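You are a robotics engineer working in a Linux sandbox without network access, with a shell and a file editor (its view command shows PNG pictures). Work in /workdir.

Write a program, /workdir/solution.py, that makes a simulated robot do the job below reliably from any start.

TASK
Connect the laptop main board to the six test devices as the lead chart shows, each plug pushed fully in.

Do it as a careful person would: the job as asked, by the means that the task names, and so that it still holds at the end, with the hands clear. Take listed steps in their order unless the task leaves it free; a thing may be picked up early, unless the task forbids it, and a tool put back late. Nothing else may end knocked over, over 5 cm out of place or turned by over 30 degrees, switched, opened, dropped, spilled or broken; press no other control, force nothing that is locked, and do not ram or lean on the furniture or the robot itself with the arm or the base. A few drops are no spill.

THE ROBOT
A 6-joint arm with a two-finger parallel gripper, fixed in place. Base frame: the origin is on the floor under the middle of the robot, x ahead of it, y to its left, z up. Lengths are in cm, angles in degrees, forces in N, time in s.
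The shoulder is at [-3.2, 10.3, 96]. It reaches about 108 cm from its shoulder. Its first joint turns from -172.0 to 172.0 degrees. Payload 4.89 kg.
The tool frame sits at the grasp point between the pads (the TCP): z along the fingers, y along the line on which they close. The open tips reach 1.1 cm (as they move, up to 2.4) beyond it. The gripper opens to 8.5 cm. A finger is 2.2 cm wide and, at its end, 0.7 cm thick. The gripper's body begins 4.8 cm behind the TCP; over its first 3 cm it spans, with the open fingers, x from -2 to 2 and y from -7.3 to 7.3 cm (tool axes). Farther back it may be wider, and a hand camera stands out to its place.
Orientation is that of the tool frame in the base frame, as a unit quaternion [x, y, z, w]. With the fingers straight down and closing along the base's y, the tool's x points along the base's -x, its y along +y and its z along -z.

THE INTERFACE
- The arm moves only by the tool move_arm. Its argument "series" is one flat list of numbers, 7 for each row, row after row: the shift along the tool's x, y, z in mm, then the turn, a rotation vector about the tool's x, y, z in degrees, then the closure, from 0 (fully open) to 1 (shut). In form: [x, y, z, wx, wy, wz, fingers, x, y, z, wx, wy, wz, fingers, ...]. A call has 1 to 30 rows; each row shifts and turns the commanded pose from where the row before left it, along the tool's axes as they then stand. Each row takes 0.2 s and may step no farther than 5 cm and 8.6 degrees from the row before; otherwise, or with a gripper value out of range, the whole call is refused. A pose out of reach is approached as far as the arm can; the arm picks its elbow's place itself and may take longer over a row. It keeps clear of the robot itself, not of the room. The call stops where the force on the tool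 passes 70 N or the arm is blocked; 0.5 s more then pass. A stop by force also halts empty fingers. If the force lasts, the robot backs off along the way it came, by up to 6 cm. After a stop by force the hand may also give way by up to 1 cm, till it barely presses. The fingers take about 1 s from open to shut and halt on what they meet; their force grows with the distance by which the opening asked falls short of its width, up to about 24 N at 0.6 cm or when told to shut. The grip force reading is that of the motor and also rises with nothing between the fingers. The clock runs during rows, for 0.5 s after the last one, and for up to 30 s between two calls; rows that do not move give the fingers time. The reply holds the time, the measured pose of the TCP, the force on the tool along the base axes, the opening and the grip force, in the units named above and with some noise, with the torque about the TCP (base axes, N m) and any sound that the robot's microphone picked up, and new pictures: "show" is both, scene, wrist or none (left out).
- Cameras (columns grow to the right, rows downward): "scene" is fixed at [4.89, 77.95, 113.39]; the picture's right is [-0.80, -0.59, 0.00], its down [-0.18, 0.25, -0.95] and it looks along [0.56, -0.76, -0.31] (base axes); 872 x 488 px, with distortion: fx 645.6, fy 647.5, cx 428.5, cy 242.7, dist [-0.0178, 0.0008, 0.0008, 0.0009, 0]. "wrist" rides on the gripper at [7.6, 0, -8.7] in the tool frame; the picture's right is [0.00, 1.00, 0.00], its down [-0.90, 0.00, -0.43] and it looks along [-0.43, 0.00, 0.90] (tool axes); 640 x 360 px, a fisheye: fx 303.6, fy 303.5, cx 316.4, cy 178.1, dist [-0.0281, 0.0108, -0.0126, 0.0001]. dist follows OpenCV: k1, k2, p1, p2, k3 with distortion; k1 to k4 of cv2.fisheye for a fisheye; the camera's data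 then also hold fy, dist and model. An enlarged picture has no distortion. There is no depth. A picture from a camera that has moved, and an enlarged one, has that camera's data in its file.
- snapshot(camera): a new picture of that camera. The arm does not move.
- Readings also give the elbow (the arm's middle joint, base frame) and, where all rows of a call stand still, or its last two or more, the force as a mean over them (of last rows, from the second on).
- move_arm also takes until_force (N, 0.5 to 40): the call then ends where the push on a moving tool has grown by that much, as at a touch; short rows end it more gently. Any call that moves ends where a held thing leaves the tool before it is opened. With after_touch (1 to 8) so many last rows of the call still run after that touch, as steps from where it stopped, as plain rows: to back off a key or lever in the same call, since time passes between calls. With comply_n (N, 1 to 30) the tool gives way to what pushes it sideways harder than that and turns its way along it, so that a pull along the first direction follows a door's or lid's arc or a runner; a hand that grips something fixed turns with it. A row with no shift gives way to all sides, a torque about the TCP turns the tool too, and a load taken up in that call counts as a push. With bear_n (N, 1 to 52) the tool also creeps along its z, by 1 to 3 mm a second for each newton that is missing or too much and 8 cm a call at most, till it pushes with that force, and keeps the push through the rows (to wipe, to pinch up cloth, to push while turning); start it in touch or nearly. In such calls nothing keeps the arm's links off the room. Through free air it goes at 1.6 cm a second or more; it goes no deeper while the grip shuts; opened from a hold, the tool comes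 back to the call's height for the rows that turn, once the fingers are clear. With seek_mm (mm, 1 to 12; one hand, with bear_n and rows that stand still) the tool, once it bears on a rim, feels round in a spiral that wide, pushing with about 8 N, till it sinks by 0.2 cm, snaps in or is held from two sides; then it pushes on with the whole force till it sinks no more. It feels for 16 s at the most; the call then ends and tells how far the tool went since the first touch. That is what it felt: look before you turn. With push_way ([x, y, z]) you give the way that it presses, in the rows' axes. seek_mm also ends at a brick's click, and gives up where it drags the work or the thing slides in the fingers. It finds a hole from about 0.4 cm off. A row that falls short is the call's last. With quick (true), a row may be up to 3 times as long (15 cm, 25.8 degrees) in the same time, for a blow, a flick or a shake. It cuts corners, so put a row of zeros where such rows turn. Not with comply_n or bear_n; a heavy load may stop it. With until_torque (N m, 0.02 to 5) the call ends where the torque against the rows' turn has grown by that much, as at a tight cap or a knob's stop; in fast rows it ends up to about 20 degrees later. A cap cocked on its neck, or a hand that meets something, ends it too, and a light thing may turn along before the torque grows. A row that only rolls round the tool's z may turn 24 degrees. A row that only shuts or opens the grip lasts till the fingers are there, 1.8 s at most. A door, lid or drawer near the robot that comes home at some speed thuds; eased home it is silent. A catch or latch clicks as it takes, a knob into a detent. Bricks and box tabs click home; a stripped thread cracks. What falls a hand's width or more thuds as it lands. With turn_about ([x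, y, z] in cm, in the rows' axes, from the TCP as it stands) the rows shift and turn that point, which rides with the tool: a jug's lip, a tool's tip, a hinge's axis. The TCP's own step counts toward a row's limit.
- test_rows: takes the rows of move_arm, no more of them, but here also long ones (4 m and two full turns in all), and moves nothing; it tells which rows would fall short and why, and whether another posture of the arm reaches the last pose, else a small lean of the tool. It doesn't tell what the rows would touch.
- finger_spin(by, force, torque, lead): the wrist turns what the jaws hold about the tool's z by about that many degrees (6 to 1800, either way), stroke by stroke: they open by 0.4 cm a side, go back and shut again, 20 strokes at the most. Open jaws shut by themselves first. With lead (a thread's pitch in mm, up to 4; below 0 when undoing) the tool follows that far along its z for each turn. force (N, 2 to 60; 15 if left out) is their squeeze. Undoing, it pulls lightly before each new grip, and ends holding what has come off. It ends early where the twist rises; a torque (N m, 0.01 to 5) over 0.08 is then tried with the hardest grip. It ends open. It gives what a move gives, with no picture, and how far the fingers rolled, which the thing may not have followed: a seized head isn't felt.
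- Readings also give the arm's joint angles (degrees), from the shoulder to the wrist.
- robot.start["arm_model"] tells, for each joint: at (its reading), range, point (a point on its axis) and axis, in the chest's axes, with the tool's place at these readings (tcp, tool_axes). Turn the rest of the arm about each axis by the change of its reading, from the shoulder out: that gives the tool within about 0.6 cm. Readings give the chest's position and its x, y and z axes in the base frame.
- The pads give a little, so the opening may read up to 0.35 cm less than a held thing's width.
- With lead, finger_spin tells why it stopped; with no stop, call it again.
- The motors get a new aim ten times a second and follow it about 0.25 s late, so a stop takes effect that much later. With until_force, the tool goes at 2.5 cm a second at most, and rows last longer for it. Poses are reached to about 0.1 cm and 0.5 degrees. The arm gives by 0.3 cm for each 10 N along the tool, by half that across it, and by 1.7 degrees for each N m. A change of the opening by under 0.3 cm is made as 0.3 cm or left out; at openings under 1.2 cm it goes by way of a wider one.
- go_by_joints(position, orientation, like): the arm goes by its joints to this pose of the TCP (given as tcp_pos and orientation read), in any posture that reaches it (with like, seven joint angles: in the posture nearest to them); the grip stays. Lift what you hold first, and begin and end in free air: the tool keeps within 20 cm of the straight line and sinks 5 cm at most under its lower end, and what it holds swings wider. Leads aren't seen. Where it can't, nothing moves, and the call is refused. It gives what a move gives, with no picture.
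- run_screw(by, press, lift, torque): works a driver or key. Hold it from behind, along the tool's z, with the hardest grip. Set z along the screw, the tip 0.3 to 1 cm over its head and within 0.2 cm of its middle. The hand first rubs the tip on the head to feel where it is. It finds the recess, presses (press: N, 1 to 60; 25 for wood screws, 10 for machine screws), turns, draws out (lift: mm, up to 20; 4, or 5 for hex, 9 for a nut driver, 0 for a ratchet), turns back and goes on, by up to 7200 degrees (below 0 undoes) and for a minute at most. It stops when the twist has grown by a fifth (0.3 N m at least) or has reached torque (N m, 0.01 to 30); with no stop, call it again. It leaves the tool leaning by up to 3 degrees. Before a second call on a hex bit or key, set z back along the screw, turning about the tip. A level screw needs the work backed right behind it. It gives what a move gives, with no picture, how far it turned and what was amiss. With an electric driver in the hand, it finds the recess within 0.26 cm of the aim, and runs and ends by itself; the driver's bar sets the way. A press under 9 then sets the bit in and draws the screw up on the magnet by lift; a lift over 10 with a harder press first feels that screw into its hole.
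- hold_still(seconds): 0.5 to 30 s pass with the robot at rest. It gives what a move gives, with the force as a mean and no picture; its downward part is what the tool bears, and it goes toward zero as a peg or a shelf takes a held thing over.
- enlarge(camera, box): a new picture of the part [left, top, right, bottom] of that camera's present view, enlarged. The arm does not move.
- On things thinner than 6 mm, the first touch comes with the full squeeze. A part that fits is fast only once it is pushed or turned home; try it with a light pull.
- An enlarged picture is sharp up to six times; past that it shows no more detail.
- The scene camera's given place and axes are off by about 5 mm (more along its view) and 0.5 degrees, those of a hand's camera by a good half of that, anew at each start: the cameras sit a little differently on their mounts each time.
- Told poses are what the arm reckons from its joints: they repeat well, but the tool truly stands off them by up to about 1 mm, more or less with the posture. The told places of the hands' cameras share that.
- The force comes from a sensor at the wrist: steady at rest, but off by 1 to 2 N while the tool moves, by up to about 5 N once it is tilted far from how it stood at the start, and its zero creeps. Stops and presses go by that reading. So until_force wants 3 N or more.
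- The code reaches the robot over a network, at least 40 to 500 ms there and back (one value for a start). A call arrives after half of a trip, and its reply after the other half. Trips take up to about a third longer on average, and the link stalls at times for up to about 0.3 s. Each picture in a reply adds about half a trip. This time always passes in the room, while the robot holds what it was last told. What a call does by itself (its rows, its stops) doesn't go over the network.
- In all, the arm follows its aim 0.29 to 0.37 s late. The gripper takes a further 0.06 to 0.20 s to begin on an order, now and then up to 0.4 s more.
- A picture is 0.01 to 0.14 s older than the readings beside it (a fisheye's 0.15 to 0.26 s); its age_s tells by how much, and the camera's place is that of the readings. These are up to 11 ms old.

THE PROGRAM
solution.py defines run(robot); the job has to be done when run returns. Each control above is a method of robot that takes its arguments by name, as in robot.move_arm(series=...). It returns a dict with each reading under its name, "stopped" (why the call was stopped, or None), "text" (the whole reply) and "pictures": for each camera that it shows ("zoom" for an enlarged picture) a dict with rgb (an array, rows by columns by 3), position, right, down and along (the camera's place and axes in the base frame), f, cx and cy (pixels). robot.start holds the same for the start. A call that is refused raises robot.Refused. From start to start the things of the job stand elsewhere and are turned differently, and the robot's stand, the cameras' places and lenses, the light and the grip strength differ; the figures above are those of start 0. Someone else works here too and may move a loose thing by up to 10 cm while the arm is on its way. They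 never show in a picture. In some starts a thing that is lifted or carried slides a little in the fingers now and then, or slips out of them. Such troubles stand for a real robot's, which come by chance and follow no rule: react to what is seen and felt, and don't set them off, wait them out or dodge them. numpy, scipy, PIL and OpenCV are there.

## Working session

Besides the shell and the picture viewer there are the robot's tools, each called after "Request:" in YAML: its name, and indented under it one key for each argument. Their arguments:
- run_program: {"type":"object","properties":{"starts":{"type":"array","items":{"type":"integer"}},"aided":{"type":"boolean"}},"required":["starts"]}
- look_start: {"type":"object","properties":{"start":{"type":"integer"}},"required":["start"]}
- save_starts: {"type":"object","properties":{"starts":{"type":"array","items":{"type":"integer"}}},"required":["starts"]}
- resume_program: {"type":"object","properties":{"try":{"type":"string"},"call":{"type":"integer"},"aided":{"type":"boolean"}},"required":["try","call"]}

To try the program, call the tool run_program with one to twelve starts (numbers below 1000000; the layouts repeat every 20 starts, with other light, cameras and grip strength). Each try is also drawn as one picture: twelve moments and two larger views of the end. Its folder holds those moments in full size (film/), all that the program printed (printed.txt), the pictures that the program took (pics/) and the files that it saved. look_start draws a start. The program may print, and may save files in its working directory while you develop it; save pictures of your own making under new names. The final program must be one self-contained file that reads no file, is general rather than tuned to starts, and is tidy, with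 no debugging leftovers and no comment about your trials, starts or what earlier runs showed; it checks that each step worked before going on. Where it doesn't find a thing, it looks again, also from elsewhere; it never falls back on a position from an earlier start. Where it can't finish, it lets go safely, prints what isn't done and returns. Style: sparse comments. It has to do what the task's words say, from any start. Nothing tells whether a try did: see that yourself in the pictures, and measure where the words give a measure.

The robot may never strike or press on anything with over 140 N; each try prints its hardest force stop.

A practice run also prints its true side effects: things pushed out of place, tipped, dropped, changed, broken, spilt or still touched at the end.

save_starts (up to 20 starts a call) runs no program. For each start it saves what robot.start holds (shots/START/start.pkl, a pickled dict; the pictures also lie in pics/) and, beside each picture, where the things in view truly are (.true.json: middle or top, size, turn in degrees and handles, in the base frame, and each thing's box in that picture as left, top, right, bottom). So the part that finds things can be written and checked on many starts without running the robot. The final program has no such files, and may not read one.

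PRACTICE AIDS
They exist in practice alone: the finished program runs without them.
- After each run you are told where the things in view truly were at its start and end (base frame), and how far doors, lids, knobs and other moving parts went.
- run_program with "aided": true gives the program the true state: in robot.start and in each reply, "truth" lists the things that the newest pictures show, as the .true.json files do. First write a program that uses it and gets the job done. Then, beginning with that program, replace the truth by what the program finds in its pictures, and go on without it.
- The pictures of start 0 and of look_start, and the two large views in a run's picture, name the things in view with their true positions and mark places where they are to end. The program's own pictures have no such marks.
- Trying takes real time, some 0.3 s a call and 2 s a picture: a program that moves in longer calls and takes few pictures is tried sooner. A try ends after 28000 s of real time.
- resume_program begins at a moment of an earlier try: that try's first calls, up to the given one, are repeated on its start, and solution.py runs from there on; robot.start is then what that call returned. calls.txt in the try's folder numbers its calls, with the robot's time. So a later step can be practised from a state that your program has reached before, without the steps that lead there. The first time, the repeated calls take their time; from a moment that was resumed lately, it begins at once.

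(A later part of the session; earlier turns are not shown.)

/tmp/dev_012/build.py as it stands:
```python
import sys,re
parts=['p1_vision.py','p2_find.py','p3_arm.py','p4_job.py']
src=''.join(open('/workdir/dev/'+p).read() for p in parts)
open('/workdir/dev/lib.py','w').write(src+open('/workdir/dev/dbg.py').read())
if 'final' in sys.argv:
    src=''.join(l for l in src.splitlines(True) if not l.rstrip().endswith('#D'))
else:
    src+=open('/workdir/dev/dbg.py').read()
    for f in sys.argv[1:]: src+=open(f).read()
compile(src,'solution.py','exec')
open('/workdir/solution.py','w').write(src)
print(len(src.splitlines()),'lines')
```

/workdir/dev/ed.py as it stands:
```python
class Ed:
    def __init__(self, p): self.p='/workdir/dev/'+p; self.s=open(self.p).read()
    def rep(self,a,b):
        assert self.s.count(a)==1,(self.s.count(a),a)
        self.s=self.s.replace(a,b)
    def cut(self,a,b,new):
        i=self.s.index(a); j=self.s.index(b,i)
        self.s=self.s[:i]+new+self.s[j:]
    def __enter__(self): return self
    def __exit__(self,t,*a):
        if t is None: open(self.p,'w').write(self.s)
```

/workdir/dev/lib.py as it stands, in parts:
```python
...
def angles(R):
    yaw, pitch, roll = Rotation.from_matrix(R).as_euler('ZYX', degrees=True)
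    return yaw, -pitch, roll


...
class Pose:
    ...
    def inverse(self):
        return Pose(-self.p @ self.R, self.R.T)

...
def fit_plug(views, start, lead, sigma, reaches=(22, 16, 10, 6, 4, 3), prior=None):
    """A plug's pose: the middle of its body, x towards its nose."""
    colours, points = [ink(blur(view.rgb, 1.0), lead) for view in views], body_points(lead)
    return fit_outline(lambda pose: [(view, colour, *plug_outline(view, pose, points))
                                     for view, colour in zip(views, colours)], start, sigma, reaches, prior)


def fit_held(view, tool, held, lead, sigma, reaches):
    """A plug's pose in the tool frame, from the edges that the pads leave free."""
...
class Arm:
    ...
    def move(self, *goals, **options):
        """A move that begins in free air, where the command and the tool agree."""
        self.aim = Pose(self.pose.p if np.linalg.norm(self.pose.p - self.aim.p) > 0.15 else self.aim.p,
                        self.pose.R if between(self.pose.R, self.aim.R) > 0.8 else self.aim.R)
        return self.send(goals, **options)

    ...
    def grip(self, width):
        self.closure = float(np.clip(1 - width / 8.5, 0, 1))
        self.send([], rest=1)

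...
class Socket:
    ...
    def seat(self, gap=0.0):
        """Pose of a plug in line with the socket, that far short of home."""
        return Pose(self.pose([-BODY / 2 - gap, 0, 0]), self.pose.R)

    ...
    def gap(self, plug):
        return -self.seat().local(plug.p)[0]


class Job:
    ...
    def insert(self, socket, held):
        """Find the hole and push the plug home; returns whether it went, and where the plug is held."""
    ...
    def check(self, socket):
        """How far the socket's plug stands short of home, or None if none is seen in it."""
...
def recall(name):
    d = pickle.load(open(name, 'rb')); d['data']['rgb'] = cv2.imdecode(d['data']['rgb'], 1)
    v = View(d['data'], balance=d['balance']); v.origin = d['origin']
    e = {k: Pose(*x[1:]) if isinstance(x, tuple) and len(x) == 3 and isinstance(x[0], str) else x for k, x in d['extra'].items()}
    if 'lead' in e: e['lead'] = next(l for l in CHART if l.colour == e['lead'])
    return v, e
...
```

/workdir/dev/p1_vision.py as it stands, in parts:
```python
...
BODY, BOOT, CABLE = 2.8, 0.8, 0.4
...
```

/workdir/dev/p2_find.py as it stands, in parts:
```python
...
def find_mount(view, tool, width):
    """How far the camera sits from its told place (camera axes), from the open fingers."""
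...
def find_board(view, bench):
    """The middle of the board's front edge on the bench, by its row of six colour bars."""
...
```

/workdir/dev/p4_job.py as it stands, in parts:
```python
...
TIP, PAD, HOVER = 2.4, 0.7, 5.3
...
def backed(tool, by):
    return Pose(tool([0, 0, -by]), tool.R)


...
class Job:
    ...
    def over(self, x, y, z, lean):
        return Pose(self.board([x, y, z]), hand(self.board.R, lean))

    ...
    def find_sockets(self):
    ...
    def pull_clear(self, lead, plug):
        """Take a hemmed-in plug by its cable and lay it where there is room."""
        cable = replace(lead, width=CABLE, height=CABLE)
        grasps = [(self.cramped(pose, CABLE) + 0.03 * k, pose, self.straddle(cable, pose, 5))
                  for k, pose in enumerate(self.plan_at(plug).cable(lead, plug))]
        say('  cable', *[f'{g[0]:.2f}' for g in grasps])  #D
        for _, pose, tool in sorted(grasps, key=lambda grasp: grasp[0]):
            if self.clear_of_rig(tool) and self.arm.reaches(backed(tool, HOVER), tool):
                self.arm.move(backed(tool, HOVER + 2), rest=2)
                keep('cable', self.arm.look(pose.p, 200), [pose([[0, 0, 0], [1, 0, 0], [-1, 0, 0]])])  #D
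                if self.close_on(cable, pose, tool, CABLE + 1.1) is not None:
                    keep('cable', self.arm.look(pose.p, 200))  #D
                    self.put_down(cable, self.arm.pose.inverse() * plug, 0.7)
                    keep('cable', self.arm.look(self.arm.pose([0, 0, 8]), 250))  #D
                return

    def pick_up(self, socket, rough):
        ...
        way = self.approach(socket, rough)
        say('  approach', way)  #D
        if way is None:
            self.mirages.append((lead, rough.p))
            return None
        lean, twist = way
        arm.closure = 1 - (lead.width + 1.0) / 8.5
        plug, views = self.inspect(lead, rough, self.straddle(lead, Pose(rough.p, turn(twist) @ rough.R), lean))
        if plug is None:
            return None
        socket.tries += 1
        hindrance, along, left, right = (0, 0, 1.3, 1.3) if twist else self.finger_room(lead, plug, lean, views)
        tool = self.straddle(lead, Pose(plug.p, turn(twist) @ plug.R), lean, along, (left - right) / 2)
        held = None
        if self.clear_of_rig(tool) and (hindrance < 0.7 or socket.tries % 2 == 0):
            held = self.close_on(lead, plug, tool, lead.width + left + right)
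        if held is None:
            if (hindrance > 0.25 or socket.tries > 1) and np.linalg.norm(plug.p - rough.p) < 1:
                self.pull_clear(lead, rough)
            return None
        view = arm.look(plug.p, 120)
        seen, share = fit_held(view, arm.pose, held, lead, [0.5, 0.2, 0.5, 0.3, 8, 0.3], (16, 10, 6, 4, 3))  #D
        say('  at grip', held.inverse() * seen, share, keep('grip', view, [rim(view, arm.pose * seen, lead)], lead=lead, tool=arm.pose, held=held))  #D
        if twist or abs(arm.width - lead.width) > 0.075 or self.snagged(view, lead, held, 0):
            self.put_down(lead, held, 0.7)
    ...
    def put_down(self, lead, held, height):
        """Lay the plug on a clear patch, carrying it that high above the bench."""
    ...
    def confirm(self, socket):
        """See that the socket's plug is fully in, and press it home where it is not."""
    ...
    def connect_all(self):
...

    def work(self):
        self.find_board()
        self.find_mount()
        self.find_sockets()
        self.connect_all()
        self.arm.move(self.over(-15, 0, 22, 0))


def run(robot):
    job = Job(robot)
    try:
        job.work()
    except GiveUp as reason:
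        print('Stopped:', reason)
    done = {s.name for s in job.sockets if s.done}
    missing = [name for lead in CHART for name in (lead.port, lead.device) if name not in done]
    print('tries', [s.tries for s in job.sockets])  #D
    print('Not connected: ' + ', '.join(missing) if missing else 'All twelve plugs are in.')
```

View /workdir/v/a.png

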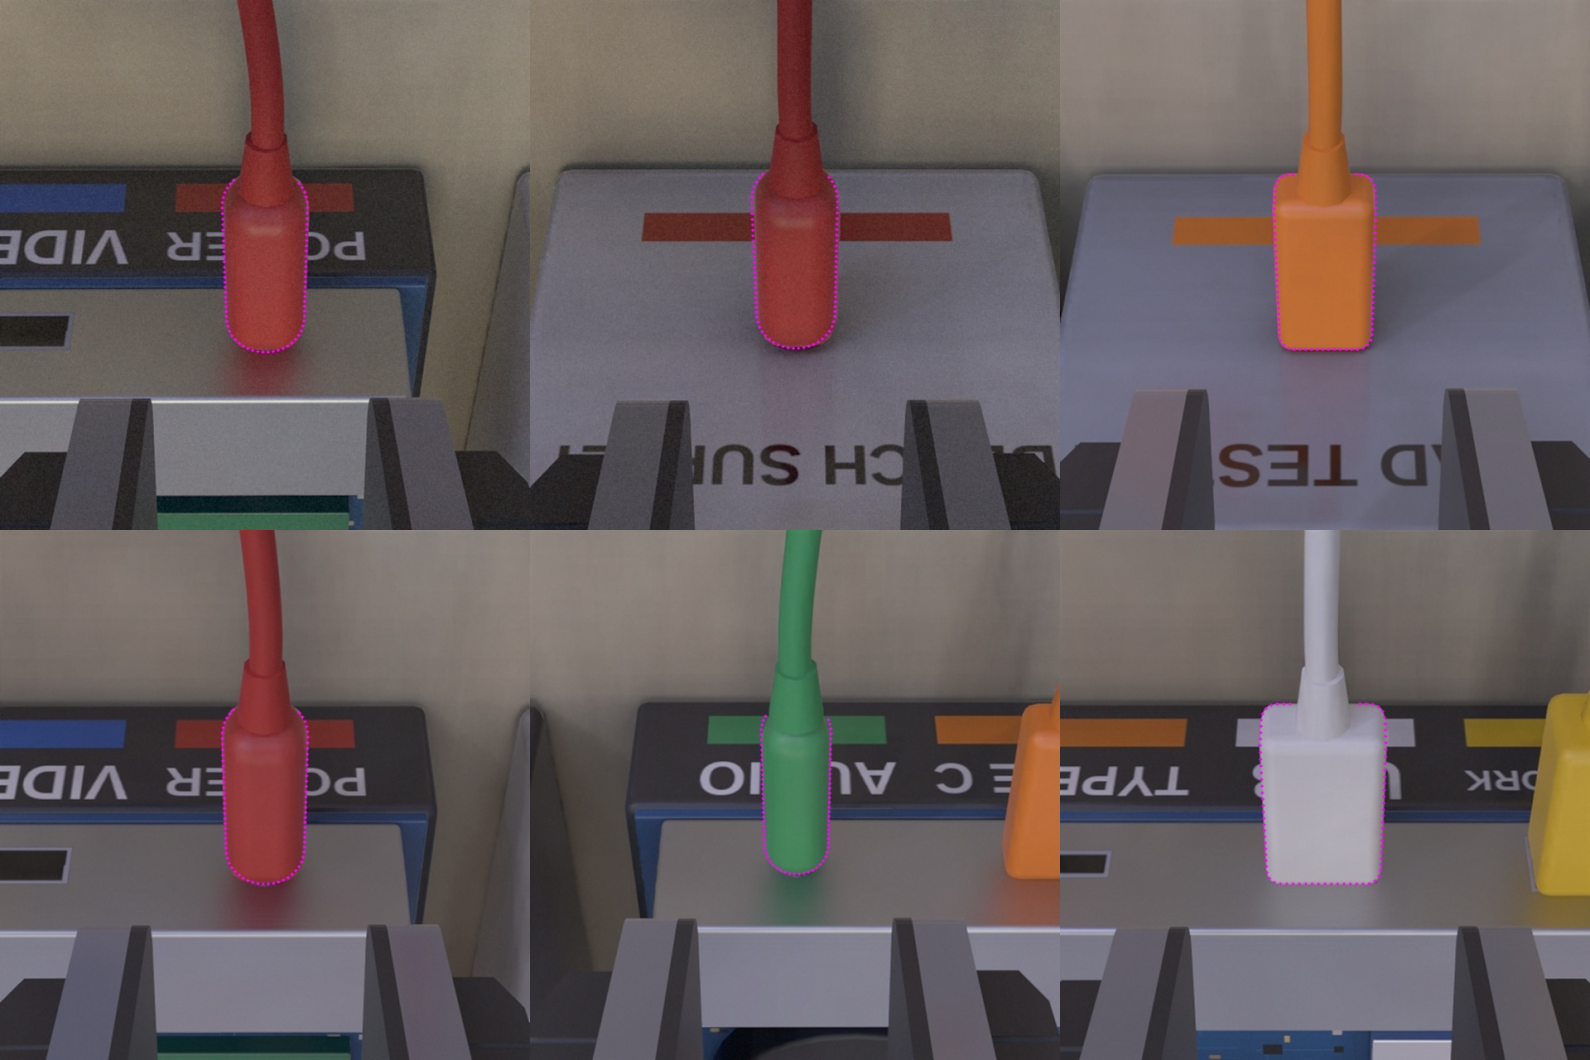

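```bash
cd /workdir && cat > /tmp/t1.py <<'E'
import sys,glob; sys.path.insert(0,'/workdir/dev')
import lib
from lib import *
ink0=lib.ink
def mk(c):
    def f(rgb,lead):
        return ink0(rgb,lead) if c is None or lead.hue is None else ink0(rgb,lead)/(rgb.max(-1)+c)
    return f
import collections
for c in (None,0.5,0.25,0.1):
    lib.ink=mk(c)
    res=collections.defaultdict(list)
    for f in sorted(glob.glob('/workdir/runs/012_start*/*check.pkl')):
        v,e=recall(f); lead=e['lead']
        if lead.colour not in ('red','green','orange'): continue
        s=Socket(lead,'',e['socket'])
        pose,share=fit_plug([v],s.seat(0),lead,[0.8, 0.1, 0.02, 0.5, 0.5, 0.5],(16,10,6,4,3))
        res['check',lead.colour].append([s.gap(pose),share])
    for f in sorted(glob.glob('/workdir/runs/012_start*/*_hand.pkl')+glob.glob('/workdir/runs/012_start*/*_grip.pkl')):
        v,e=recall(f); lead=e['lead']
        if lead.colour not in ('red','green','orange'): continue
        seen,share=fit_held(v,e['tool'],e['held'],lead,[0.5, 0.2, 0.5, 0.3, 8, 0.3], (30, 16, 10, 6, 4, 3))
        d=e['held'].inverse()*seen
        res[f[-8:-4],lead.colour].append([*d.p,angles(d.R)[1],share])
    print('c',c)
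    for k in sorted(res): r=np.array(res[k]); print('  ',k,r.mean(0),r.std(0),'min share',r[:,-1].min().round(2))
E
python3 /tmp/t1.py
```

```text
c None
   ('check', 'green') [0.05 0.86] [0.03 0.04] min share 0.79
   ('check', 'orange') [-0.05  0.86] [0.03 0.1 ] min share 0.65
   ('check', 'red') [0.06 0.6 ] [0.04 0.08] min share 0.54
   ('grip', 'green') [-0.07  0.01 -0.01  2.25  0.89] [0.07 0.02 0.05 2.98 0.14] min share 0.6
   ('grip', 'orange') [ 0.07  0.01 -0.05  1.12  0.96] [0.05 0.03 0.05 0.67 0.04] min share 0.89
   ('grip', 'red') [-0.12  0.01  0.    3.39  0.66] [0.15 0.05 0.07 6.38 0.2 ] min share 0.36
   ('hand', 'green') [-0.09  0.   -0.    3.87  0.85] [0.05 0.02 0.03 2.93 0.21] min share 0.5
   ('hand', 'orange') [ 0.06  0.01 -0.04  1.09  1.  ] [0.06 0.02 0.06 0.6  0.  ] min share 1.0
   ('hand', 'red') [-0.13 -0.    0.01  3.3   0.64] [0.18 0.03 0.07 5.36 0.25] min share 0.38
c 0.5
   ('check', 'green') [0.05 0.85] [0.03 0.04] min share 0.78
   ('check', 'orange') [-0.05  0.86] [0.03 0.08] min share 0.76
   ('check', 'red') [0.05 0.66] [0.04 0.08] min share 0.57
   ('grip', 'green') [-0.07  0.01 -0.02  2.68  0.96] [0.08 0.02 0.07 3.01 0.11] min share 0.6
   ('grip', 'orange') [ 0.04  0.01 -0.03  1.14  1.  ] [0.06 0.02 0.06 0.63 0.  ] min share 1.0
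   ('grip', 'red') [-0.12  0.   -0.01  4.1   0.65] [0.13 0.04 0.05 5.11 0.22] min share 0.33
   ('hand', 'green') [-0.09  0.    0.01  3.66  0.87] [0.06 0.02 0.03 2.82 0.19] min share 0.5
   ('hand', 'orange') [ 0.04  0.01 -0.02  0.99  1.  ] [0.04 0.02 0.05 0.54 0.  ] min share 1.0
   ('hand', 'red') [-0.1  -0.   -0.    2.65  0.64] [0.12 0.03 0.06 3.52 0.24] min share 0.38
c 0.25
   ('check', 'green') [0.05 0.84] [0.03 0.05] min share 0.75
   ('check', 'orange') [-0.05  0.86] [0.03 0.06] min share 0.75
   ('check', 'red') [0.05 0.67] [0.04 0.09] min share 0.55
   ('grip', 'green') [-0.04  0.01 -0.02  1.91  0.94] [0.06 0.02 0.07 3.09 0.12] min share 0.6
   ('grip', 'orange') [ 0.04  0.01 -0.02  1.17  1.  ] [0.08 0.02 0.08 0.81 0.  ] min share 1.0
   ('grip', 'red') [-0.11  0.01 -0.01  3.49  0.63] [0.11 0.04 0.06 4.13 0.2 ] min share 0.34
   ('hand', 'green') [-0.11  0.    0.    4.77  0.85] [0.07 0.02 0.03 3.19 0.21] min share 0.46
   ('hand', 'orange') [ 0.04  0.01 -0.02  0.98  1.  ] [0.04 0.02 0.05 0.56 0.  ] min share 1.0
   ('hand', 'red') [-0.09 -0.   -0.01  2.74  0.64] [0.12 0.02 0.05 4.24 0.25] min share 0.38
c 0.1
   ('check', 'green') [0.04 0.83] [0.04 0.03] min share 0.77
   ('check', 'orange') [-0.05  0.85] [0.03 0.07] min share 0.77
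   ('check', 'red') [0.04 0.66] [0.04 0.09] min share 0.56
   ('grip', 'green') [-0.04  0.01 -0.02  1.57  0.96] [0.06 0.02 0.08 3.19 0.11] min share 0.6
   ('grip', 'orange') [ 0.09  0.01 -0.07  1.74  1.  ] [0.1  0.02 0.09 1.04 0.  ] min share 1.0
   ('grip', 'red') [-0.12  0.01 -0.01  3.73  0.63] [0.11 0.04 0.07 4.03 0.2 ] min share 0.34
   ('hand', 'green') [-0.1   0.    0.    4.4   0.86] [0.09 0.02 0.03 4.07 0.2 ] min share 0.43
   ('hand', 'orange') [ 0.05  0.01 -0.03  1.04  1.  ] [0.05 0.02 0.06 0.56 0.  ] min share 1.0
   ('hand', 'red') [-0.1  -0.    0.    2.42  0.65] [0.12 0.03 0.06 3.53 0.25] min share 0.38
```

```bash
cd /workdir && cat > /tmp/t2.py <<'E'
import sys,glob; sys.path.insert(0,'/workdir/dev')
import lib
from lib import *
import collections
def bp(r,L):
    def f(lead):
        bend, arc = np.linspace(0, np.pi / 2, 6), np.linspace(0, 2 * np.pi, 36, endpoint=False)
        return np.array([[end * (L / 2 - r + r * np.sin(b)), rho * np.cos(a), rho * np.sin(a)]
                         for end in (-1, 1) for b in bend for a in arc
                         for rho in [lead.width / 2 - r + r * np.cos(b)]])
    return f
data=[(f,*recall(f)) for f in sorted(glob.glob('/workdir/runs/012_start*/*check.pkl')+glob.glob('/workdir/runs/012_start*/*_hand.pkl')+glob.glob('/workdir/runs/012_start*/*_grip.pkl'))]
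data=[d for d in data if d[2]['lead'].round]
for dw in (0,-0.03,-0.06):
  for r,L in ((0.3,2.8),(0.3,2.7),(0.2,2.8),(0.4,2.8)):
    lib.body_points=bp(r,L)
    res=collections.defaultdict(list)
    for f,v,e in data:
        lead=replace(e['lead'],width=e['lead'].width+dw)
        if 'check' in f:
            s=Socket(lead,'',e['socket'])
            pose,share=fit_plug([v],s.seat(0),lead,[0.8, 0.1, 0.02, 0.5, 0.5, 0.5],(16,10,6,4,3))
            res['check',lead.colour].append([s.gap(pose),share])
        else:
            seen,share=fit_held(v,e['tool'],e['held'],lead,[0.5, 0.2, 0.5, 0.3, 8, 0.3], (30, 16, 10, 6, 4, 3))
            d=e['held'].inverse()*seen
            res['hand',lead.colour].append([d.p[0],d.p[2],angles(d.R)[1],share])
    print(dw,r,L,*[f'{k[1]} {np.mean(res[k],0)}{np.std(res[k],0)[:-1]}' for k in sorted(res)])
E
python3 /tmp/t2.py
```

```text
0 0.3 2.8 green [0.05 0.86][0.03] red [0.06 0.6 ][0.04] green [-0.08 -0.01  3.03  0.87][0.06 0.04 3.07] red [-0.12  0.01  3.35  0.65][0.17 0.07 5.89]
0 0.3 2.7 green [-0.01  0.91][0.03] red [0.02 0.59][0.04] green [-0.06  0.01  3.41  0.97][0.06 0.06 2.65] red [-0.15 -0.01  7.89  0.71][0.17 0.07 4.88]
0 0.2 2.8 green [0.12 0.82][0.03] red [0.13 0.54][0.04] green [-0.08 -0.04  2.04  0.7 ][0.06 0.07 2.6 ] red [-0.17 -0.05  6.32  0.5 ][0.14 0.05 6.42]
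0 0.4 2.8 green [-0.02  0.92][0.03] red [0.   0.56][0.04] green [-0.07  0.02  4.43  0.97][0.05 0.05 3.39] red [-0.22  0.04  8.44  0.66][0.14 0.1  5.6 ]
-0.03 0.3 2.8 green [0.04 0.91][0.03] red [0.05 0.86][0.04] green [-0.1   0.01  3.47  0.93][0.1  0.03 2.97] red [-0.15 -0.02  7.21  0.64][0.13 0.05 6.14]
-0.03 0.3 2.7 green [0.   0.94][0.03] red [-0.02  0.84][0.05] green [-0.06  0.02  3.94  0.99][0.06 0.06 3.38] red [-0.24  0.05  9.33  0.65][0.11 0.07 5.75]
-0.03 0.2 2.8 green [0.11 0.84][0.03] red [0.06 0.77][0.04] green [-0.1  -0.02  2.49  0.76][0.08 0.03 2.66] red [-0.19 -0.04  7.08  0.53][0.14 0.03 3.86]
-0.03 0.4 2.8 green [-0.01  0.89][0.03] red [-0.04  0.82][0.05] green [-0.08  0.03  4.59  0.98][0.07 0.05 3.5 ] red [-0.26  0.09  8.75  0.78][0.13 0.09 5.92]
-0.06 0.3 2.8 green [0.03 0.6 ][0.03] red [0.06 0.77][0.04] green [-0.07  0.01  3.12  0.95][0.06 0.04 3.22] red [-0.19  0.03  6.56  0.76][0.15 0.08 7.44]
-0.06 0.3 2.7 green [-0.02  0.6 ][0.03] red [-0.    0.75][0.04] green [-0.08  0.04  4.77  1.  ][0.06 0.05 3.45] red [-0.23  0.08  8.05  0.63][0.14 0.1  8.16]
-0.06 0.2 2.8 green [0.09 0.61][0.03] red [0.05 0.81][0.04] green [-0.12 -0.    3.16  0.82][0.14 0.04 3.03] red [-0.13 -0.05  5.51  0.61][0.18 0.07 5.46]
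-0.06 0.4 2.8 green [-0.04  0.56][0.03] red [-0.02  0.73][0.04] green [-0.09  0.05  4.94  1.  ][0.09 0.05 3.78] red [-0.23  0.09  8.08  0.84][0.13 0.09 6.53]
```

```bash
cd /workdir && python3 - <<'E'
import sys; sys.path.insert(0,'dev')
from ed import Ed
with Ed('p2_find.py') as e:
    e.rep("        r = 0.3\n","        r = 0.36\n")
    e.rep("for rho in [lead.width / 2 - r + r * np.cos(b)]","for rho in [0.485 * lead.width - r + r * np.cos(b)]")
with Ed('p4_job.py') as e:
    e.rep("self.put_down(cable, self.arm.pose.inverse() * plug, 0.7)","self.put_down(replace(lead, width=CABLE), self.arm.pose.inverse() * plug, 0.7)")
    e.rep("""        if plug is None:
            return None
        socket.tries += 1
""","""        if plug is None:
            return None
        for other in self.sockets:
            if other.lead is lead and np.linalg.norm(other.seat().p - plug.p) < 1.2:
                self.mirages.append((lead, rough.p))
                self.confirm(other)
                return None
        socket.tries += 1
""")
    e.cut("    def work(self):","def run(robot)",'''    def work(self):
        self.find_board()
        self.find_mount()
        self.find_sockets()
        for _ in range(2):
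            self.connect_all()
            connected = sorted((s for s in self.sockets if s.done), key=lambda s: s.pose.p[1])
            for socket in connected:
                self.confirm(socket)
            if all(s.done for s in connected):
                break

    def withdraw(self):
        """Let go of whatever is held and lift the hand clear."""
        arm = self.arm
        if arm.closure == 1:
            arm.grip(arm.width + 1.0)
        arm.move(backed(arm.pose, HOVER), step=1.5)
        if self.board:
            arm.move(self.over(-15, 0, 22, 0))


''')
    e.cut("    except GiveUp as reason:","    done = {","""    except (GiveUp, robot.Refused) as reason:
        print('Stopped:', reason)
    job.withdraw()
""")
E
python3 dev/build.py
```

```text
1106 lines
```

Request:
run_program:
  starts: [21,22,23,24,26,27,28,30,31,32,34,38]

```text
start 21: the program ran to its end; ended at 790 s after 478 calls; force stops 0; side effects: none; picture: runs/016_start21/film.png
truly, at the start (base frame, cm): red test lead middle [63.5, 20.2, 74.3]; red plug middle [70.9, 18.9, 74.5], turned -68.0 degrees; red plug middle [67.8, 26.3, 74.5], turned -68.0 degrees; blue test lead middle [61.9, 22.7, 74.2]; blue plug middle [72.2, 12.6, 74.5], turned -90.0 degrees; blue plug middle [72.2, 32.9, 74.5], turned -90.0 degrees; yellow test lead middle [51.5, 24.3, 72.9]; yellow plug middle [64.9, 7.6, 74.6], turned -92.0 degrees; yellow plug middle [65.8, 40.2, 74.6], turned -92.0 degrees; white test lead middle [56.2, -9.0, 74.2]; white plug middle [72.0, 5.5, 74.4], turned -97.0 degrees; white plug middle [68.1, -26.8, 74.4], turned -97.0 degrees; orange test lead middle [58.0, -9.5, 74.2]; orange plug middle [67.1, 1.6, 74.4], turned -84.0 degrees; orange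 plug middle [69.3, -18.5, 74.4], turned -84.0 degrees; green test lead middle [63.3, -4.4, 74.3]
truly, at the end (base frame, cm): red test lead middle [71.4, 20.2, 77.2]; red plug middle [77.7, 16.2, 77.6], turned -90.0 degrees; red plug middle [77.7, 24.2, 77.6], turned -90.0 degrees; blue test lead middle [67.6, 22.7, 75.6]; blue plug middle [77.7, 12.6, 77.6], turned -90.0 degrees; blue plug middle [77.7, 32.9, 77.6], turned -90.0 degrees; yellow test lead middle [63.7, 24.7, 75.1]; yellow plug middle [77.9, 9.0, 77.6], turned -90.0 degrees; yellow plug middle [77.9, 41.6, 77.6], turned -90.0 degrees; white test lead middle [63.7, -10.8, 75.2]; white plug middle [77.7, 5.3, 77.6], turned -90.0 degrees; white plug middle [77.6, -27.3, 77.6], turned -90.0 degrees; orange test lead middle [67.6, -8.3, 75.6]; orange plug middle [77.5, 1.8, 77.6], turned -90.0 degrees; orange plug middle [77.5, -18.5, 77.6], turned -90.0 degrees; green test lead middle [71.4, -5.8, 77.3]
tries [1, 1, 1, 1, 1, 1, 1, 1, 1, 1, 1, 1]
All twelve plugs are in.

start 22: the program ran to its end; ended at 721 s after 491 calls; force stops 0; side effects: none; picture: runs/016_start22/film.png
truly, at the start (base frame, cm): red test lead middle [60.2, 26.0, 74.3]; red plug middle [65.1, 20.4, 74.5], turned -107.0 degrees; red plug middle [67.4, 28.0, 74.5], turned -107.0 degrees; blue test lead middle [51.7, 27.1, 74.2]; blue plug middle [58.0, 14.1, 74.5], turned -114.0 degrees; blue plug middle [65.0, 32.8, 74.5], turned -110.0 degrees; yellow test lead middle [53.7, 23.1, 74.4]; yellow plug middle [71.2, 9.4, 74.6], turned -81.0 degrees; yellow plug middle [64.2, 41.2, 74.6], turned -77.0 degrees; white test lead middle [50.8, -13.0, 74.2]; white plug middle [62.3, 5.1, 74.4],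 turned -82.0 degrees; white plug middle [67.0, -27.1, 74.4], turned -82.0 degrees; orange test lead middle [56.4, -8.7, 74.2]; orange plug middle [66.4, 1.7, 74.4], turned -89.0 degrees; orange plug middle [66.8, -18.6, 74.4], turned -89.0 degrees; green test lead middle [63.8, 2.4, 74.7]
truly, at the end (base frame, cm): red test lead middle [66.4, 20.2, 77.2]; red plug middle [72.7, 16.2, 77.6], turned -90.0 degrees; red plug middle [72.7, 24.2, 77.6], turned -90.0 degrees; blue test lead middle [62.6, 22.7, 75.6]; blue plug middle [72.6, 12.6, 77.6], turned -90.0 degrees; blue plug middle [72.6, 32.9, 77.6], turned -90.0 degrees; yellow test lead middle [58.7, 24.5, 75.2]; yellow plug middle [72.8, 9.0, 77.6], turned -90.0 degrees; yellow plug middle [72.9, 41.6, 77.6], turned -90.0 degrees; white test lead middle [58.6, -11.2, 75.2]; white plug middle [72.7, 5.4, 77.6], turned -90.0 degrees; white plug middle [72.7, -27.2, 77.6], turned -90.0 degrees; orange test lead middle [62.6, -8.3, 75.6]; orange plug middle [72.5, 1.8, 77.6], turned -90.0 degrees; orange plug middle [72.5, -18.5, 77.6], turned -90.0 degrees; green test lead middle [66.4, -5.8, 77.8]
tries [1, 1, 1, 1, 1, 1, 1, 1, 2, 1, 1, 1]
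All twelve plugs are in.

start 23: the program ran to its end; ended at 629 s after 463 calls; force stops 0; side effects: none; picture: runs/016_start23/film.png
truly, at the start (base frame, cm): red test lead middle [60.9, 22.9, 74.3]; red plug middle [66.2, 17.6, 74.5], turned -102.0 degrees; red plug middle [68.0, 25.4, 74.5], turned -102.0 degrees; blue test lead middle [56.9, 22.5, 74.2]; blue plug middle [67.5, 12.6, 74.5], turned -89.0 degrees; blue plug middle [67.0, 32.9, 74.5], turned -89.0 degrees; yellow test lead middle [51.4, 24.3, 74.2]; yellow plug middle [69.1, 8.3, 74.6], turned -76.0 degrees; yellow plug middle [61.5, 40.0, 74.6], turned -76.0 degrees; white test lead middle [47.6, -9.9, 73.2]; white plug middle [60.6, 7.1, 74.4], turned -87.0 degrees; white plug middle [62.2, -25.5, 74.4], turned -87.0 degrees; orange test lead middle [59.0, -6.9, 74.2]; orange plug middle [71.6, 0.1, 74.4], turned -106.0 degrees; orange plug middle [66.0, -19.4, 74.4], turned -106.0 degrees; green test lead middle [56.0, -5.7, 74.6]
truly, at the end (base frame, cm): red test lead middle [66.4, 20.2, 77.1]; red plug middle [72.7, 16.2, 77.6], turned -90.0 degrees; red plug middle [72.7, 24.2, 77.6], turned -90.0 degrees; blue test lead middle [62.6, 22.7, 75.6]; blue plug middle [72.6, 12.6, 77.6], turned -90.0 degrees; blue plug middle [72.6, 32.9, 77.6], turned -90.0 degrees; yellow test lead middle [58.9, 27.5, 75.2]; yellow plug middle [72.9, 9.0, 77.6], turned -90.0 degrees; yellow plug middle [72.8, 41.6, 77.6], turned -90.0 degrees; white test lead middle [58.6, -10.3, 75.2]; white plug middle [72.6, 5.4, 77.6], turned -90.0 degrees; white plug middle [72.7, -27.2, 77.6], turned -90.0 degrees; orange test lead middle [62.6, -8.3, 75.6]; orange plug middle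 [72.5, 1.8, 77.6], turned -90.0 degrees; orange plug middle [72.5, -18.5, 77.6], turned -90.0 degrees; green test lead middle [66.4, -5.8, 77.3]
tries [1, 1, 1, 1, 1, 1, 1, 1, 1, 1, 1, 1]
All twelve plugs are in.

start 24: the program ran to its end; ended at 667 s after 480 calls; force stops 0; side effects: none; picture: runs/016_start24/film.png
truly, at the start (base frame, cm): red test lead middle [61.1, 27.7, 74.3]; red plug middle [68.6, 27.0, 74.5], turned -63.0 degrees; red plug middle [64.9, 34.1, 74.5], turned -63.0 degrees; blue test lead middle [55.8, 32.9, 74.2]; blue plug middle [65.7, 22.4, 74.5], turned -92.0 degrees; blue plug middle [66.4, 42.7, 74.5], turned -92.0 degrees; yellow test lead middle [55.9, 33.6, 74.2]; yellow plug middle [70.7, 15.9, 74.6], turned -88.0 degrees; yellow plug middle [69.6, 48.5, 74.6], turned -88.0 degrees; white test lead middle [49.6, -3.7, 74.1]; white plug middle [59.2, 15.5, 74.4], turned -76.0 degrees; white plug middle [67.1, -16.1, 74.4], turned -76.0 degrees; orange test lead middle [54.7, -0.1, 74.2]; orange plug middle [63.4, 11.4, 74.4], turned -82.0 degrees; orange plug middle [66.2, -8.6, 74.4], turned -82.0 degrees; green test lead middle [63.0, 0.7, 74.3]
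truly, at the end (base frame, cm): red test lead middle [66.4, 30.2, 77.1]; red plug middle [72.7, 26.2, 77.6], turned -90.0 degrees; red plug middle [72.7, 34.2, 77.6], turned -90.0 degrees; blue test lead middle [62.6, 32.7, 75.6]; blue plug middle [72.6, 22.6, 77.6], turned -90.0 degrees; blue plug middle [72.6, 42.9, 77.6], turned -90.0 degrees; yellow test lead middle [58.5, 36.0, 75.2]; yellow plug middle [72.8, 19.0, 77.6], turned -90.0 degrees; yellow plug middle [72.8, 51.6, 77.6], turned -90.0 degrees; white test lead middle [58.6, -1.3, 75.2]; white plug middle [72.7, 15.4, 77.6], turned -90.0 degrees; white plug middle [72.7, -17.2, 77.6], turned -90.0 degrees; orange test lead middle [62.6, 1.7, 75.6]; orange plug middle [72.5, 11.8, 77.6], turned -90.0 degrees; orange plug middle [72.5, -8.5, 77.6], turned -90.0 degrees; green test lead middle [66.4, 4.2, 77.2]
tries [1, 1, 1, 1, 1, 1, 1, 1, 1, 1, 1, 1]
All twelve plugs are in.

start 26: the program ran to its end; ended at 791 s after 471 calls; force stops 0; side effects: none; picture: runs/016_start26/film.png
truly, at the start (base frame, cm): red test lead middle [73.7, 28.4, 74.3]; red plug middle [80.3, 24.8, 74.5], turned -86.0 degrees; red plug middle [79.7, 32.8, 74.5], turned -86.0 degrees; blue test lead middle [63.3, 36.5, 74.2]; blue plug middle [69.7, 23.5, 74.5], turned -109.0 degrees; blue plug middle [76.3, 42.7, 74.5], turned -109.0 degrees; yellow test lead middle [65.7, 35.0, 74.4]; yellow plug middle [79.6, 19.0, 74.6], turned -90.0 degrees; yellow plug middle [79.6, 51.6, 74.6], turned -88.0 degrees; white test lead middle [56.9, -2.7, 73.0]; white plug middle [69.6, 14.4, 74.4], turned -86.0 degrees; white plug middle [71.6, -18.1, 74.4], turned -86.0 degrees; orange test lead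 middle [65.2, 2.6, 74.2]; orange plug middle [75.7, 12.5, 74.4], turned -92.0 degrees; orange plug middle [75.1, -7.8, 74.4], turned -92.0 degrees; green test lead middle [70.4, -1.2, 74.3]
truly, at the end (base frame, cm): red test lead middle [76.3, 30.2, 77.5]; red plug middle [82.7, 26.2, 77.6], turned -90.0 degrees; red plug middle [82.6, 34.2, 77.7], turned -90.0 degrees; blue test lead middle [72.6, 32.7, 75.6]; blue plug middle [82.6, 22.6, 77.6], turned -90.0 degrees; blue plug middle [82.6, 42.9, 77.6], turned -90.0 degrees; yellow test lead middle [68.7, 34.7, 75.2]; yellow plug middle [82.9, 19.0, 77.6], turned -90.0 degrees; yellow plug middle [82.9, 51.6, 77.6], turned -90.0 degrees; white test lead middle [68.6, -0.8, 75.3]; white plug middle [82.7, 15.4, 77.6], turned -90.0 degrees; white plug middle [82.7, -17.2, 77.6], turned -90.0 degrees; orange test lead middle [72.6, 1.7, 75.6]; orange plug middle [82.5, 11.8, 77.6], turned -90.0 degrees; orange plug middle [82.5, -8.5, 77.6], turned -90.0 degrees; green test lead middle [76.4, 4.2, 77.3]
tries [1, 1, 1, 1, 1, 1, 1, 1, 1, 1, 1, 1]
All twelve plugs are in.

start 27: the program ran to its end; ended at 784 s after 509 calls; force stops 0; side effects: none; picture: runs/016_start27/film.png
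truly, at the start (base frame, cm): red test lead middle [59.6, 20.7, 74.3]; red plug middle [66.4, 17.5, 74.5], turned -83.0 degrees; red plug middle [65.4, 25.4, 74.5], turned -83.0 degrees; blue test lead middle [57.1, 23.1, 74.2]; blue plug middle [67.1, 12.7, 74.5], turned -91.0 degrees; blue plug middle [67.6, 33.0, 74.5], turned -91.0 degrees; yellow test lead middle [51.1, 25.4, 74.2]; yellow plug middle [65.4, 9.3, 74.6], turned -89.0 degrees; yellow plug middle [65.0, 41.9, 74.6], turned -89.0 degrees; white test lead middle [53.9, -8.0, 74.2]; white plug middle [70.8, 5.3, 74.4], turned -95.0 degrees; white plug middle [65.0, -26.7, 74.4], turned -101.0 degrees; orange test lead middle [55.9, -9.0, 74.2]; orange plug middle [68.1, -1.4, 74.4], turned -104.0 degrees; orange plug middle [63.5, -21.2, 74.4], turned -103.0 degrees; green test lead middle [54.4, -1.4, 74.5]
truly, at the end (base frame, cm): red test lead middle [66.4, 20.2, 77.2]; red plug middle [72.7, 16.2, 77.6], turned -90.0 degrees; red plug middle [72.7, 24.2, 77.6], turned -90.0 degrees; blue test lead middle [62.6, 22.7, 75.6]; blue plug middle [72.7, 12.5, 77.6], turned -90.0 degrees; blue plug middle [72.7, 32.9, 77.6], turned -90.0 degrees; yellow test lead middle [58.7, 25.0, 75.2]; yellow plug middle [72.9, 9.0, 77.6], turned -90.0 degrees; yellow plug middle [72.9, 41.6, 77.6], turned -90.0 degrees; white test lead middle [58.7, -10.8, 75.2]; white plug middle [72.7, 5.4, 77.6], turned -90.0 degrees; white plug middle [72.6, -27.2, 77.6], turned -90.0 degrees; orange test lead middle [62.6, -8.3, 75.6]; orange plug middle [72.5, 1.8, 77.6], turned -90.0 degrees; orange plug middle [72.5, -18.5, 77.6], turned -90.0 degrees; green test lead middle [66.4, -5.8, 77.3]
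tries [1, 1, 1, 1, 1, 1, 1, 1, 1, 1, 1, 1]
All twelve plugs are in.

start 28: the program ran to its end; ended at 830 s after 498 calls; force stops 0; side effects: none; picture: runs/016_start28/film.png
truly, at the start (base frame, cm): red test lead middle [74.3, 22.0, 74.3]; red plug middle [79.7, 16.8, 74.5], turned -101.0 degrees; red plug middle [81.2, 24.7, 74.5], turned -101.0 degrees; blue test lead middle [71.9, 22.8, 74.2]; blue plug middle [82.1, 12.6, 74.5], turned -90.0 degrees; blue plug middle [82.1, 32.9, 74.5], turned -90.0 degrees; yellow test lead middle [63.8, 23.7, 73.9]; yellow plug middle [79.3, 8.8, 74.6], turned -85.0 degrees; yellow plug middle [76.4, 41.3, 74.6], turned -85.0 degrees; white test lead middle [62.8, -11.4, 73.2]; white plug middle [75.9, 5.5, 74.4], turned -88.0 degrees; white plug middle [77.2, -27.1, 74.4], turned -88.0 degrees; orange test lead middle [67.4, -6.7, 74.2]; orange plug middle [78.9, 1.9, 74.4], turned -98.0 degrees; orange plug middle [76.1, -18.2, 74.4], turned -98.0 degrees; green test lead middle [75.7, -4.2, 74.3]
truly, at the end (base frame, cm): red test lead middle [81.4, 20.2, 77.2]; red plug middle [87.7, 16.2, 77.6], turned -90.0 degrees; red plug middle [87.7, 24.2, 77.6], turned -90.0 degrees; blue test lead middle [77.6, 22.7, 75.5]; blue plug middle [87.6, 12.6, 77.6], turned -90.0 degrees; blue plug middle [87.6, 32.9, 77.6], turned -90.0 degrees; yellow test lead middle [73.7, 24.7, 75.1]; yellow plug middle [87.9, 9.0, 77.6], turned -90.0 degrees; yellow plug middle [87.9, 41.6, 77.6], turned -90.0 degrees; white test lead middle [73.6, -10.5, 75.2]; white plug middle [87.7, 5.4, 77.6], turned -90.0 degrees; white plug middle [87.7, -27.2, 77.6], turned -90.0 degrees; orange test lead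 middle [77.6, -8.3, 75.6]; orange plug middle [87.5, 1.8, 77.6], turned -90.0 degrees; orange plug middle [87.5, -18.5, 77.6], turned -90.0 degrees; green test lead middle [81.4, -5.8, 77.2]
tries [1, 1, 1, 1, 1, 1, 1, 1, 1, 1, 1, 1]
All twelve plugs are in.

start 30: the program ran to its end; ended at 683 s after 502 calls; force stops 0; side effects: none; picture: runs/016_start30/film.png
truly, at the start (base frame, cm): red test lead middle [65.0, 27.6, 74.6]; red plug middle [69.2, 21.5, 74.6], turned -112.0 degrees; red plug middle [72.5, 28.8, 74.5], turned -112.0 degrees; blue test lead middle [67.8, 26.7, 74.2]; blue plug middle [79.3, 17.9, 74.5], turned -84.0 degrees; blue plug middle [76.8, 38.0, 74.5], turned -81.0 degrees; yellow test lead middle [62.1, 30.7, 74.2]; yellow plug middle [75.9, 14.1, 74.6], turned -91.0 degrees; yellow plug middle [76.6, 46.7, 74.6], turned -91.0 degrees; white test lead middle [58.5, -3.2, 74.0]; white plug middle [75.0, 10.5, 74.4], turned -100.0 degrees; white plug middle [69.5, -21.7, 74.4], turned -100.0 degrees; orange test lead middle [67.4, 1.5, 74.2]; orange plug middle [81.2, 7.4, 74.4], turned -114.0 degrees; orange plug middle [72.9, -11.3, 74.4], turned -115.0 degrees; green test lead middle [73.4, -6.7, 74.3]
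truly, at the end (base frame, cm): red test lead middle [76.4, 25.2, 77.3]; red plug middle [82.7, 21.2, 77.6], turned -90.0 degrees; red plug middle [82.7, 29.2, 77.6], turned -90.0 degrees; blue test lead middle [72.6, 27.7, 75.6]; blue plug middle [82.6, 17.6, 77.6], turned -90.0 degrees; blue plug middle [82.6, 37.9, 77.6], turned -90.0 degrees; yellow test lead middle [68.6, 30.2, 75.2]; yellow plug middle [82.8, 14.0, 77.6], turned -90.0 degrees; yellow plug middle [82.8, 46.6, 77.6], turned -90.0 degrees; white test lead middle [68.7, -5.2, 75.3]; white plug middle [82.7, 10.4, 77.6], turned -90.0 degrees; white plug middle [82.7, -22.2, 77.6], turned -90.0 degrees; orange test lead middle [72.5, -4.1, 75.6]; orange plug middle [82.5, 6.8, 77.6], turned -90.0 degrees; orange plug middle [82.5, -13.5, 77.6], turned -90.0 degrees; green test lead middle [76.4, -0.8, 77.2]
tries [1, 1, 1, 1, 1, 1, 1, 1, 1, 1, 1, 1]
All twelve plugs are in.

start 31: the program ran to its end; ended at 635 s after 484 calls; force stops 0; side effects: none; picture: runs/016_start31/film.png
truly, at the start (base frame, cm): red test lead middle [62.7, 24.7, 74.3]; red plug middle [68.2, 19.6, 74.5], turned -100.0 degrees; red plug middle [69.6, 27.5, 74.5], turned -100.0 degrees; blue test lead middle [59.1, 23.3, 74.2]; blue plug middle [68.5, 12.4, 74.5], turned -94.0 degrees; blue plug middle [70.1, 32.6, 74.5], turned -94.0 degrees; yellow test lead middle [57.0, 23.4, 74.2]; yellow plug middle [72.5, 8.4, 74.6], turned -85.0 degrees; yellow plug middle [69.7, 40.9, 74.6], turned -85.0 degrees; white test lead middle [52.3, -10.7, 73.1]; white plug middle [66.1, 5.5, 74.4], turned -90.0 degrees; white plug middle [65.9, -27.1, 74.4], turned -90.0 degrees; orange test lead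 middle [58.1, -8.5, 74.2]; orange plug middle [67.6, 2.4, 74.4], turned -86.0 degrees; orange plug middle [69.0, -17.9, 74.4], turned -86.0 degrees; green test lead middle [62.0, -3.4, 74.3]
truly, at the end (base frame, cm): red test lead middle [71.4, 20.2, 77.2]; red plug middle [77.7, 16.2, 77.6], turned -90.0 degrees; red plug middle [77.7, 24.2, 77.6], turned -90.0 degrees; blue test lead middle [67.6, 22.7, 75.6]; blue plug middle [77.7, 12.6, 77.6], turned -90.0 degrees; blue plug middle [77.7, 32.9, 77.6], turned -90.0 degrees; yellow test lead middle [63.7, 24.5, 75.1]; yellow plug middle [77.9, 9.0, 77.6], turned -90.0 degrees; yellow plug middle [77.9, 41.6, 77.6], turned -90.0 degrees; white test lead middle [63.8, -10.9, 75.3]; white plug middle [77.7, 5.4, 77.6], turned -90.0 degrees; white plug middle [77.6, -27.3, 77.6], turned -90.0 degrees; orange test lead middle [67.6, -8.3, 75.6]; orange plug middle [77.5, 1.8, 77.6], turned -90.0 degrees; orange plug middle [77.5, -18.5, 77.6], turned -90.0 degrees; green test lead middle [71.4, -5.8, 77.3]
tries [1, 1, 1, 1, 1, 1, 1, 1, 1, 1, 1, 1]
All twelve plugs are in.

start 32: the program ran to its end; ended at 686 s after 465 calls; force stops 0; side effects: none; picture: runs/016_start32/film.png
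truly, at the start (base frame, cm): red test lead middle [70.1, 21.7, 74.3]; red plug middle [77.6, 21.4, 74.5], turned -60.0 degrees; red plug middle [73.6, 28.3, 74.5], turned -60.0 degrees; blue test lead middle [65.3, 23.2, 74.2]; blue plug middle [75.3, 12.7, 74.5], turned -92.0 degrees; blue plug middle [75.9, 33.0, 74.5], turned -92.0 degrees; yellow test lead middle [64.6, 24.5, 74.2]; yellow plug middle [79.7, 7.3, 74.6], turned -87.0 degrees; yellow plug middle [78.1, 39.8, 74.6], turned -87.0 degrees; white test lead middle [59.0, -11.7, 74.1]; white plug middle [70.9, 6.1, 74.4], turned -83.0 degrees; white plug middle [74.8, -26.2, 74.4], turned -83.0 degrees; orange test lead middle [66.9, -6.6, 74.2]; orange plug middle [79.7, 0.0, 74.4], turned -107.0 degrees; orange plug middle [73.7, -19.3, 74.4], turned -107.0 degrees; green test lead middle [70.3, -7.2, 74.3]
truly, at the end (base frame, cm): red test lead middle [76.4, 20.2, 77.2]; red plug middle [82.7, 16.2, 77.6], turned -90.0 degrees; red plug middle [82.7, 24.2, 77.6], turned -90.0 degrees; blue test lead middle [72.6, 22.7, 75.6]; blue plug middle [82.7, 12.6, 77.6], turned -90.0 degrees; blue plug middle [82.7, 32.9, 77.6], turned -90.0 degrees; yellow test lead middle [68.5, 26.0, 75.2]; yellow plug middle [82.9, 9.0, 77.6], turned -90.0 degrees; yellow plug middle [82.9, 41.6, 77.6], turned -90.0 degrees; white test lead middle [68.6, -10.7, 75.3]; white plug middle [82.7, 5.4, 77.6], turned -90.0 degrees; white plug middle [82.6, -27.3, 77.6], turned -90.0 degrees; orange test lead middle [72.6, -8.3, 75.6]; orange plug middle [82.5, 1.8, 77.6], turned -90.0 degrees; orange plug middle [82.5, -18.5, 77.6], turned -90.0 degrees; green test lead middle [76.4, -5.8, 77.3]
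tries [1, 1, 1, 1, 1, 1, 1, 1, 1, 1, 1, 1]
All twelve plugs are in.

start 34: the program ran to its end; ended at 722 s after 514 calls; force stops 0; side effects: none; picture: runs/016_start34/film.png
truly, at the start (base frame, cm): red test lead middle [57.4, 26.5, 74.3]; red plug middle [64.6, 24.6, 74.5], turned -72.0 degrees; red plug middle [62.2, 32.2, 74.5], turned -72.0 degrees; blue test lead middle [46.2, 32.5, 74.2]; blue plug middle [56.4, 21.8, 74.5], turned -96.0 degrees; blue plug middle [56.7, 42.0, 74.5], turned -94.0 degrees; yellow test lead middle [46.7, 27.2, 74.3]; yellow plug middle [65.1, 15.9, 74.6], turned -72.0 degrees; yellow plug middle [55.6, 47.1, 74.6], turned -70.0 degrees; white test lead middle [45.8, -1.5, 74.3]; white plug middle [58.7, 15.5, 74.4], turned -91.0 degrees; white plug middle [60.3, -17.4, 74.4], turned -87.0 degrees; orange test lead middle [47.6, 1.6, 74.2]; orange plug middle [58.5, 11.0, 74.4], turned -94.0 degrees; orange plug middle [57.1, -9.2, 74.4], turned -94.0 degrees; green test lead middle [56.8, 7.9, 74.3]
truly, at the end (base frame, cm): red test lead middle [61.4, 30.2, 77.1]; red plug middle [67.7, 26.2, 77.5], turned -90.0 degrees; red plug middle [67.7, 34.2, 77.6], turned -90.0 degrees; blue test lead middle [57.6, 32.7, 75.6]; blue plug middle [67.6, 22.6, 77.6], turned -90.0 degrees; blue plug middle [67.7, 42.9, 77.6], turned -90.0 degrees; yellow test lead middle [54.6, 31.9, 75.2]; yellow plug middle [67.8, 19.0, 77.6], turned -89.0 degrees; yellow plug middle [67.9, 51.6, 77.6], turned -90.0 degrees; white test lead middle [53.8, 0.0, 75.3]; white plug middle [67.6, 15.4, 77.6], turned -90.0 degrees; white plug middle [67.6, -17.2, 77.6], turned -90.0 degrees; orange test lead middle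 [57.6, 1.7, 75.6]; orange plug middle [67.5, 11.8, 77.6], turned -90.0 degrees; orange plug middle [67.5, -8.5, 77.6], turned -90.0 degrees; green test lead middle [61.5, 3.3, 77.2]
tries [1, 1, 1, 2, 2, 1, 1, 1, 1, 1, 1, 1]
All twelve plugs are in.

start 38: the program ran to its end; ended at 755 s after 464 calls; force stops 0; side effects: none; picture: runs/016_start38/film.png
truly, at the start (base frame, cm): red test lead middle [73.5, 24.7, 74.3]; red plug middle [77.9, 18.6, 74.5], turned -112.0 degrees; red plug middle [80.8, 26.1, 74.5], turned -112.0 degrees; blue test lead middle [68.9, 20.8, 74.2]; blue plug middle [80.9, 12.6, 74.5], turned -80.0 degrees; blue plug middle [77.3, 32.6, 74.5], turned -80.0 degrees; yellow test lead middle [69.2, 22.5, 74.2]; yellow plug middle [85.1, 4.8, 74.6], turned -84.0 degrees; yellow plug middle [81.7, 37.3, 74.6], turned -84.0 degrees; white test lead middle [65.7, -14.6, 74.2]; white plug middle [75.5, 4.5, 74.4], turned -77.0 degrees; white plug middle [83.1, -27.2, 74.4], turned -77.0 degrees; orange test lead middle [69.5, -8.9, 74.2]; orange plug middle [80.3, 0.6, 74.4], turned -93.0 degrees; orange plug middle [79.1, -19.6, 74.4], turned -93.0 degrees; green test lead middle [71.2, -6.3, 74.3]
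truly, at the end (base frame, cm): red test lead middle [81.4, 20.2, 77.3]; red plug middle [87.7, 16.2, 77.6], turned -90.0 degrees; red plug middle [87.7, 24.2, 77.6], turned -90.0 degrees; blue test lead middle [77.6, 22.7, 75.5]; blue plug middle [87.7, 12.6, 77.6], turned -90.0 degrees; blue plug middle [87.6, 32.8, 77.5], turned -90.0 degrees; yellow test lead middle [73.6, 26.9, 75.2]; yellow plug middle [87.9, 9.0, 77.6], turned -90.0 degrees; yellow plug middle [87.9, 41.6, 77.6], turned -90.0 degrees; white test lead middle [73.6, -11.0, 75.2]; white plug middle [87.7, 5.4, 77.6], turned -90.0 degrees; white plug middle [87.6, -27.3, 77.6], turned -90.0 degrees; orange test lead middle [77.6, -8.3, 75.7]; orange plug middle [87.5, 1.7, 77.6], turned -90.0 degrees; orange plug middle [87.5, -18.6, 77.6], turned -90.0 degrees; green test lead middle [81.4, -5.8, 77.3]
tries [1, 1, 1, 1, 1, 1, 1, 1, 1, 1, 1, 1]
All twelve plugs are in.
```

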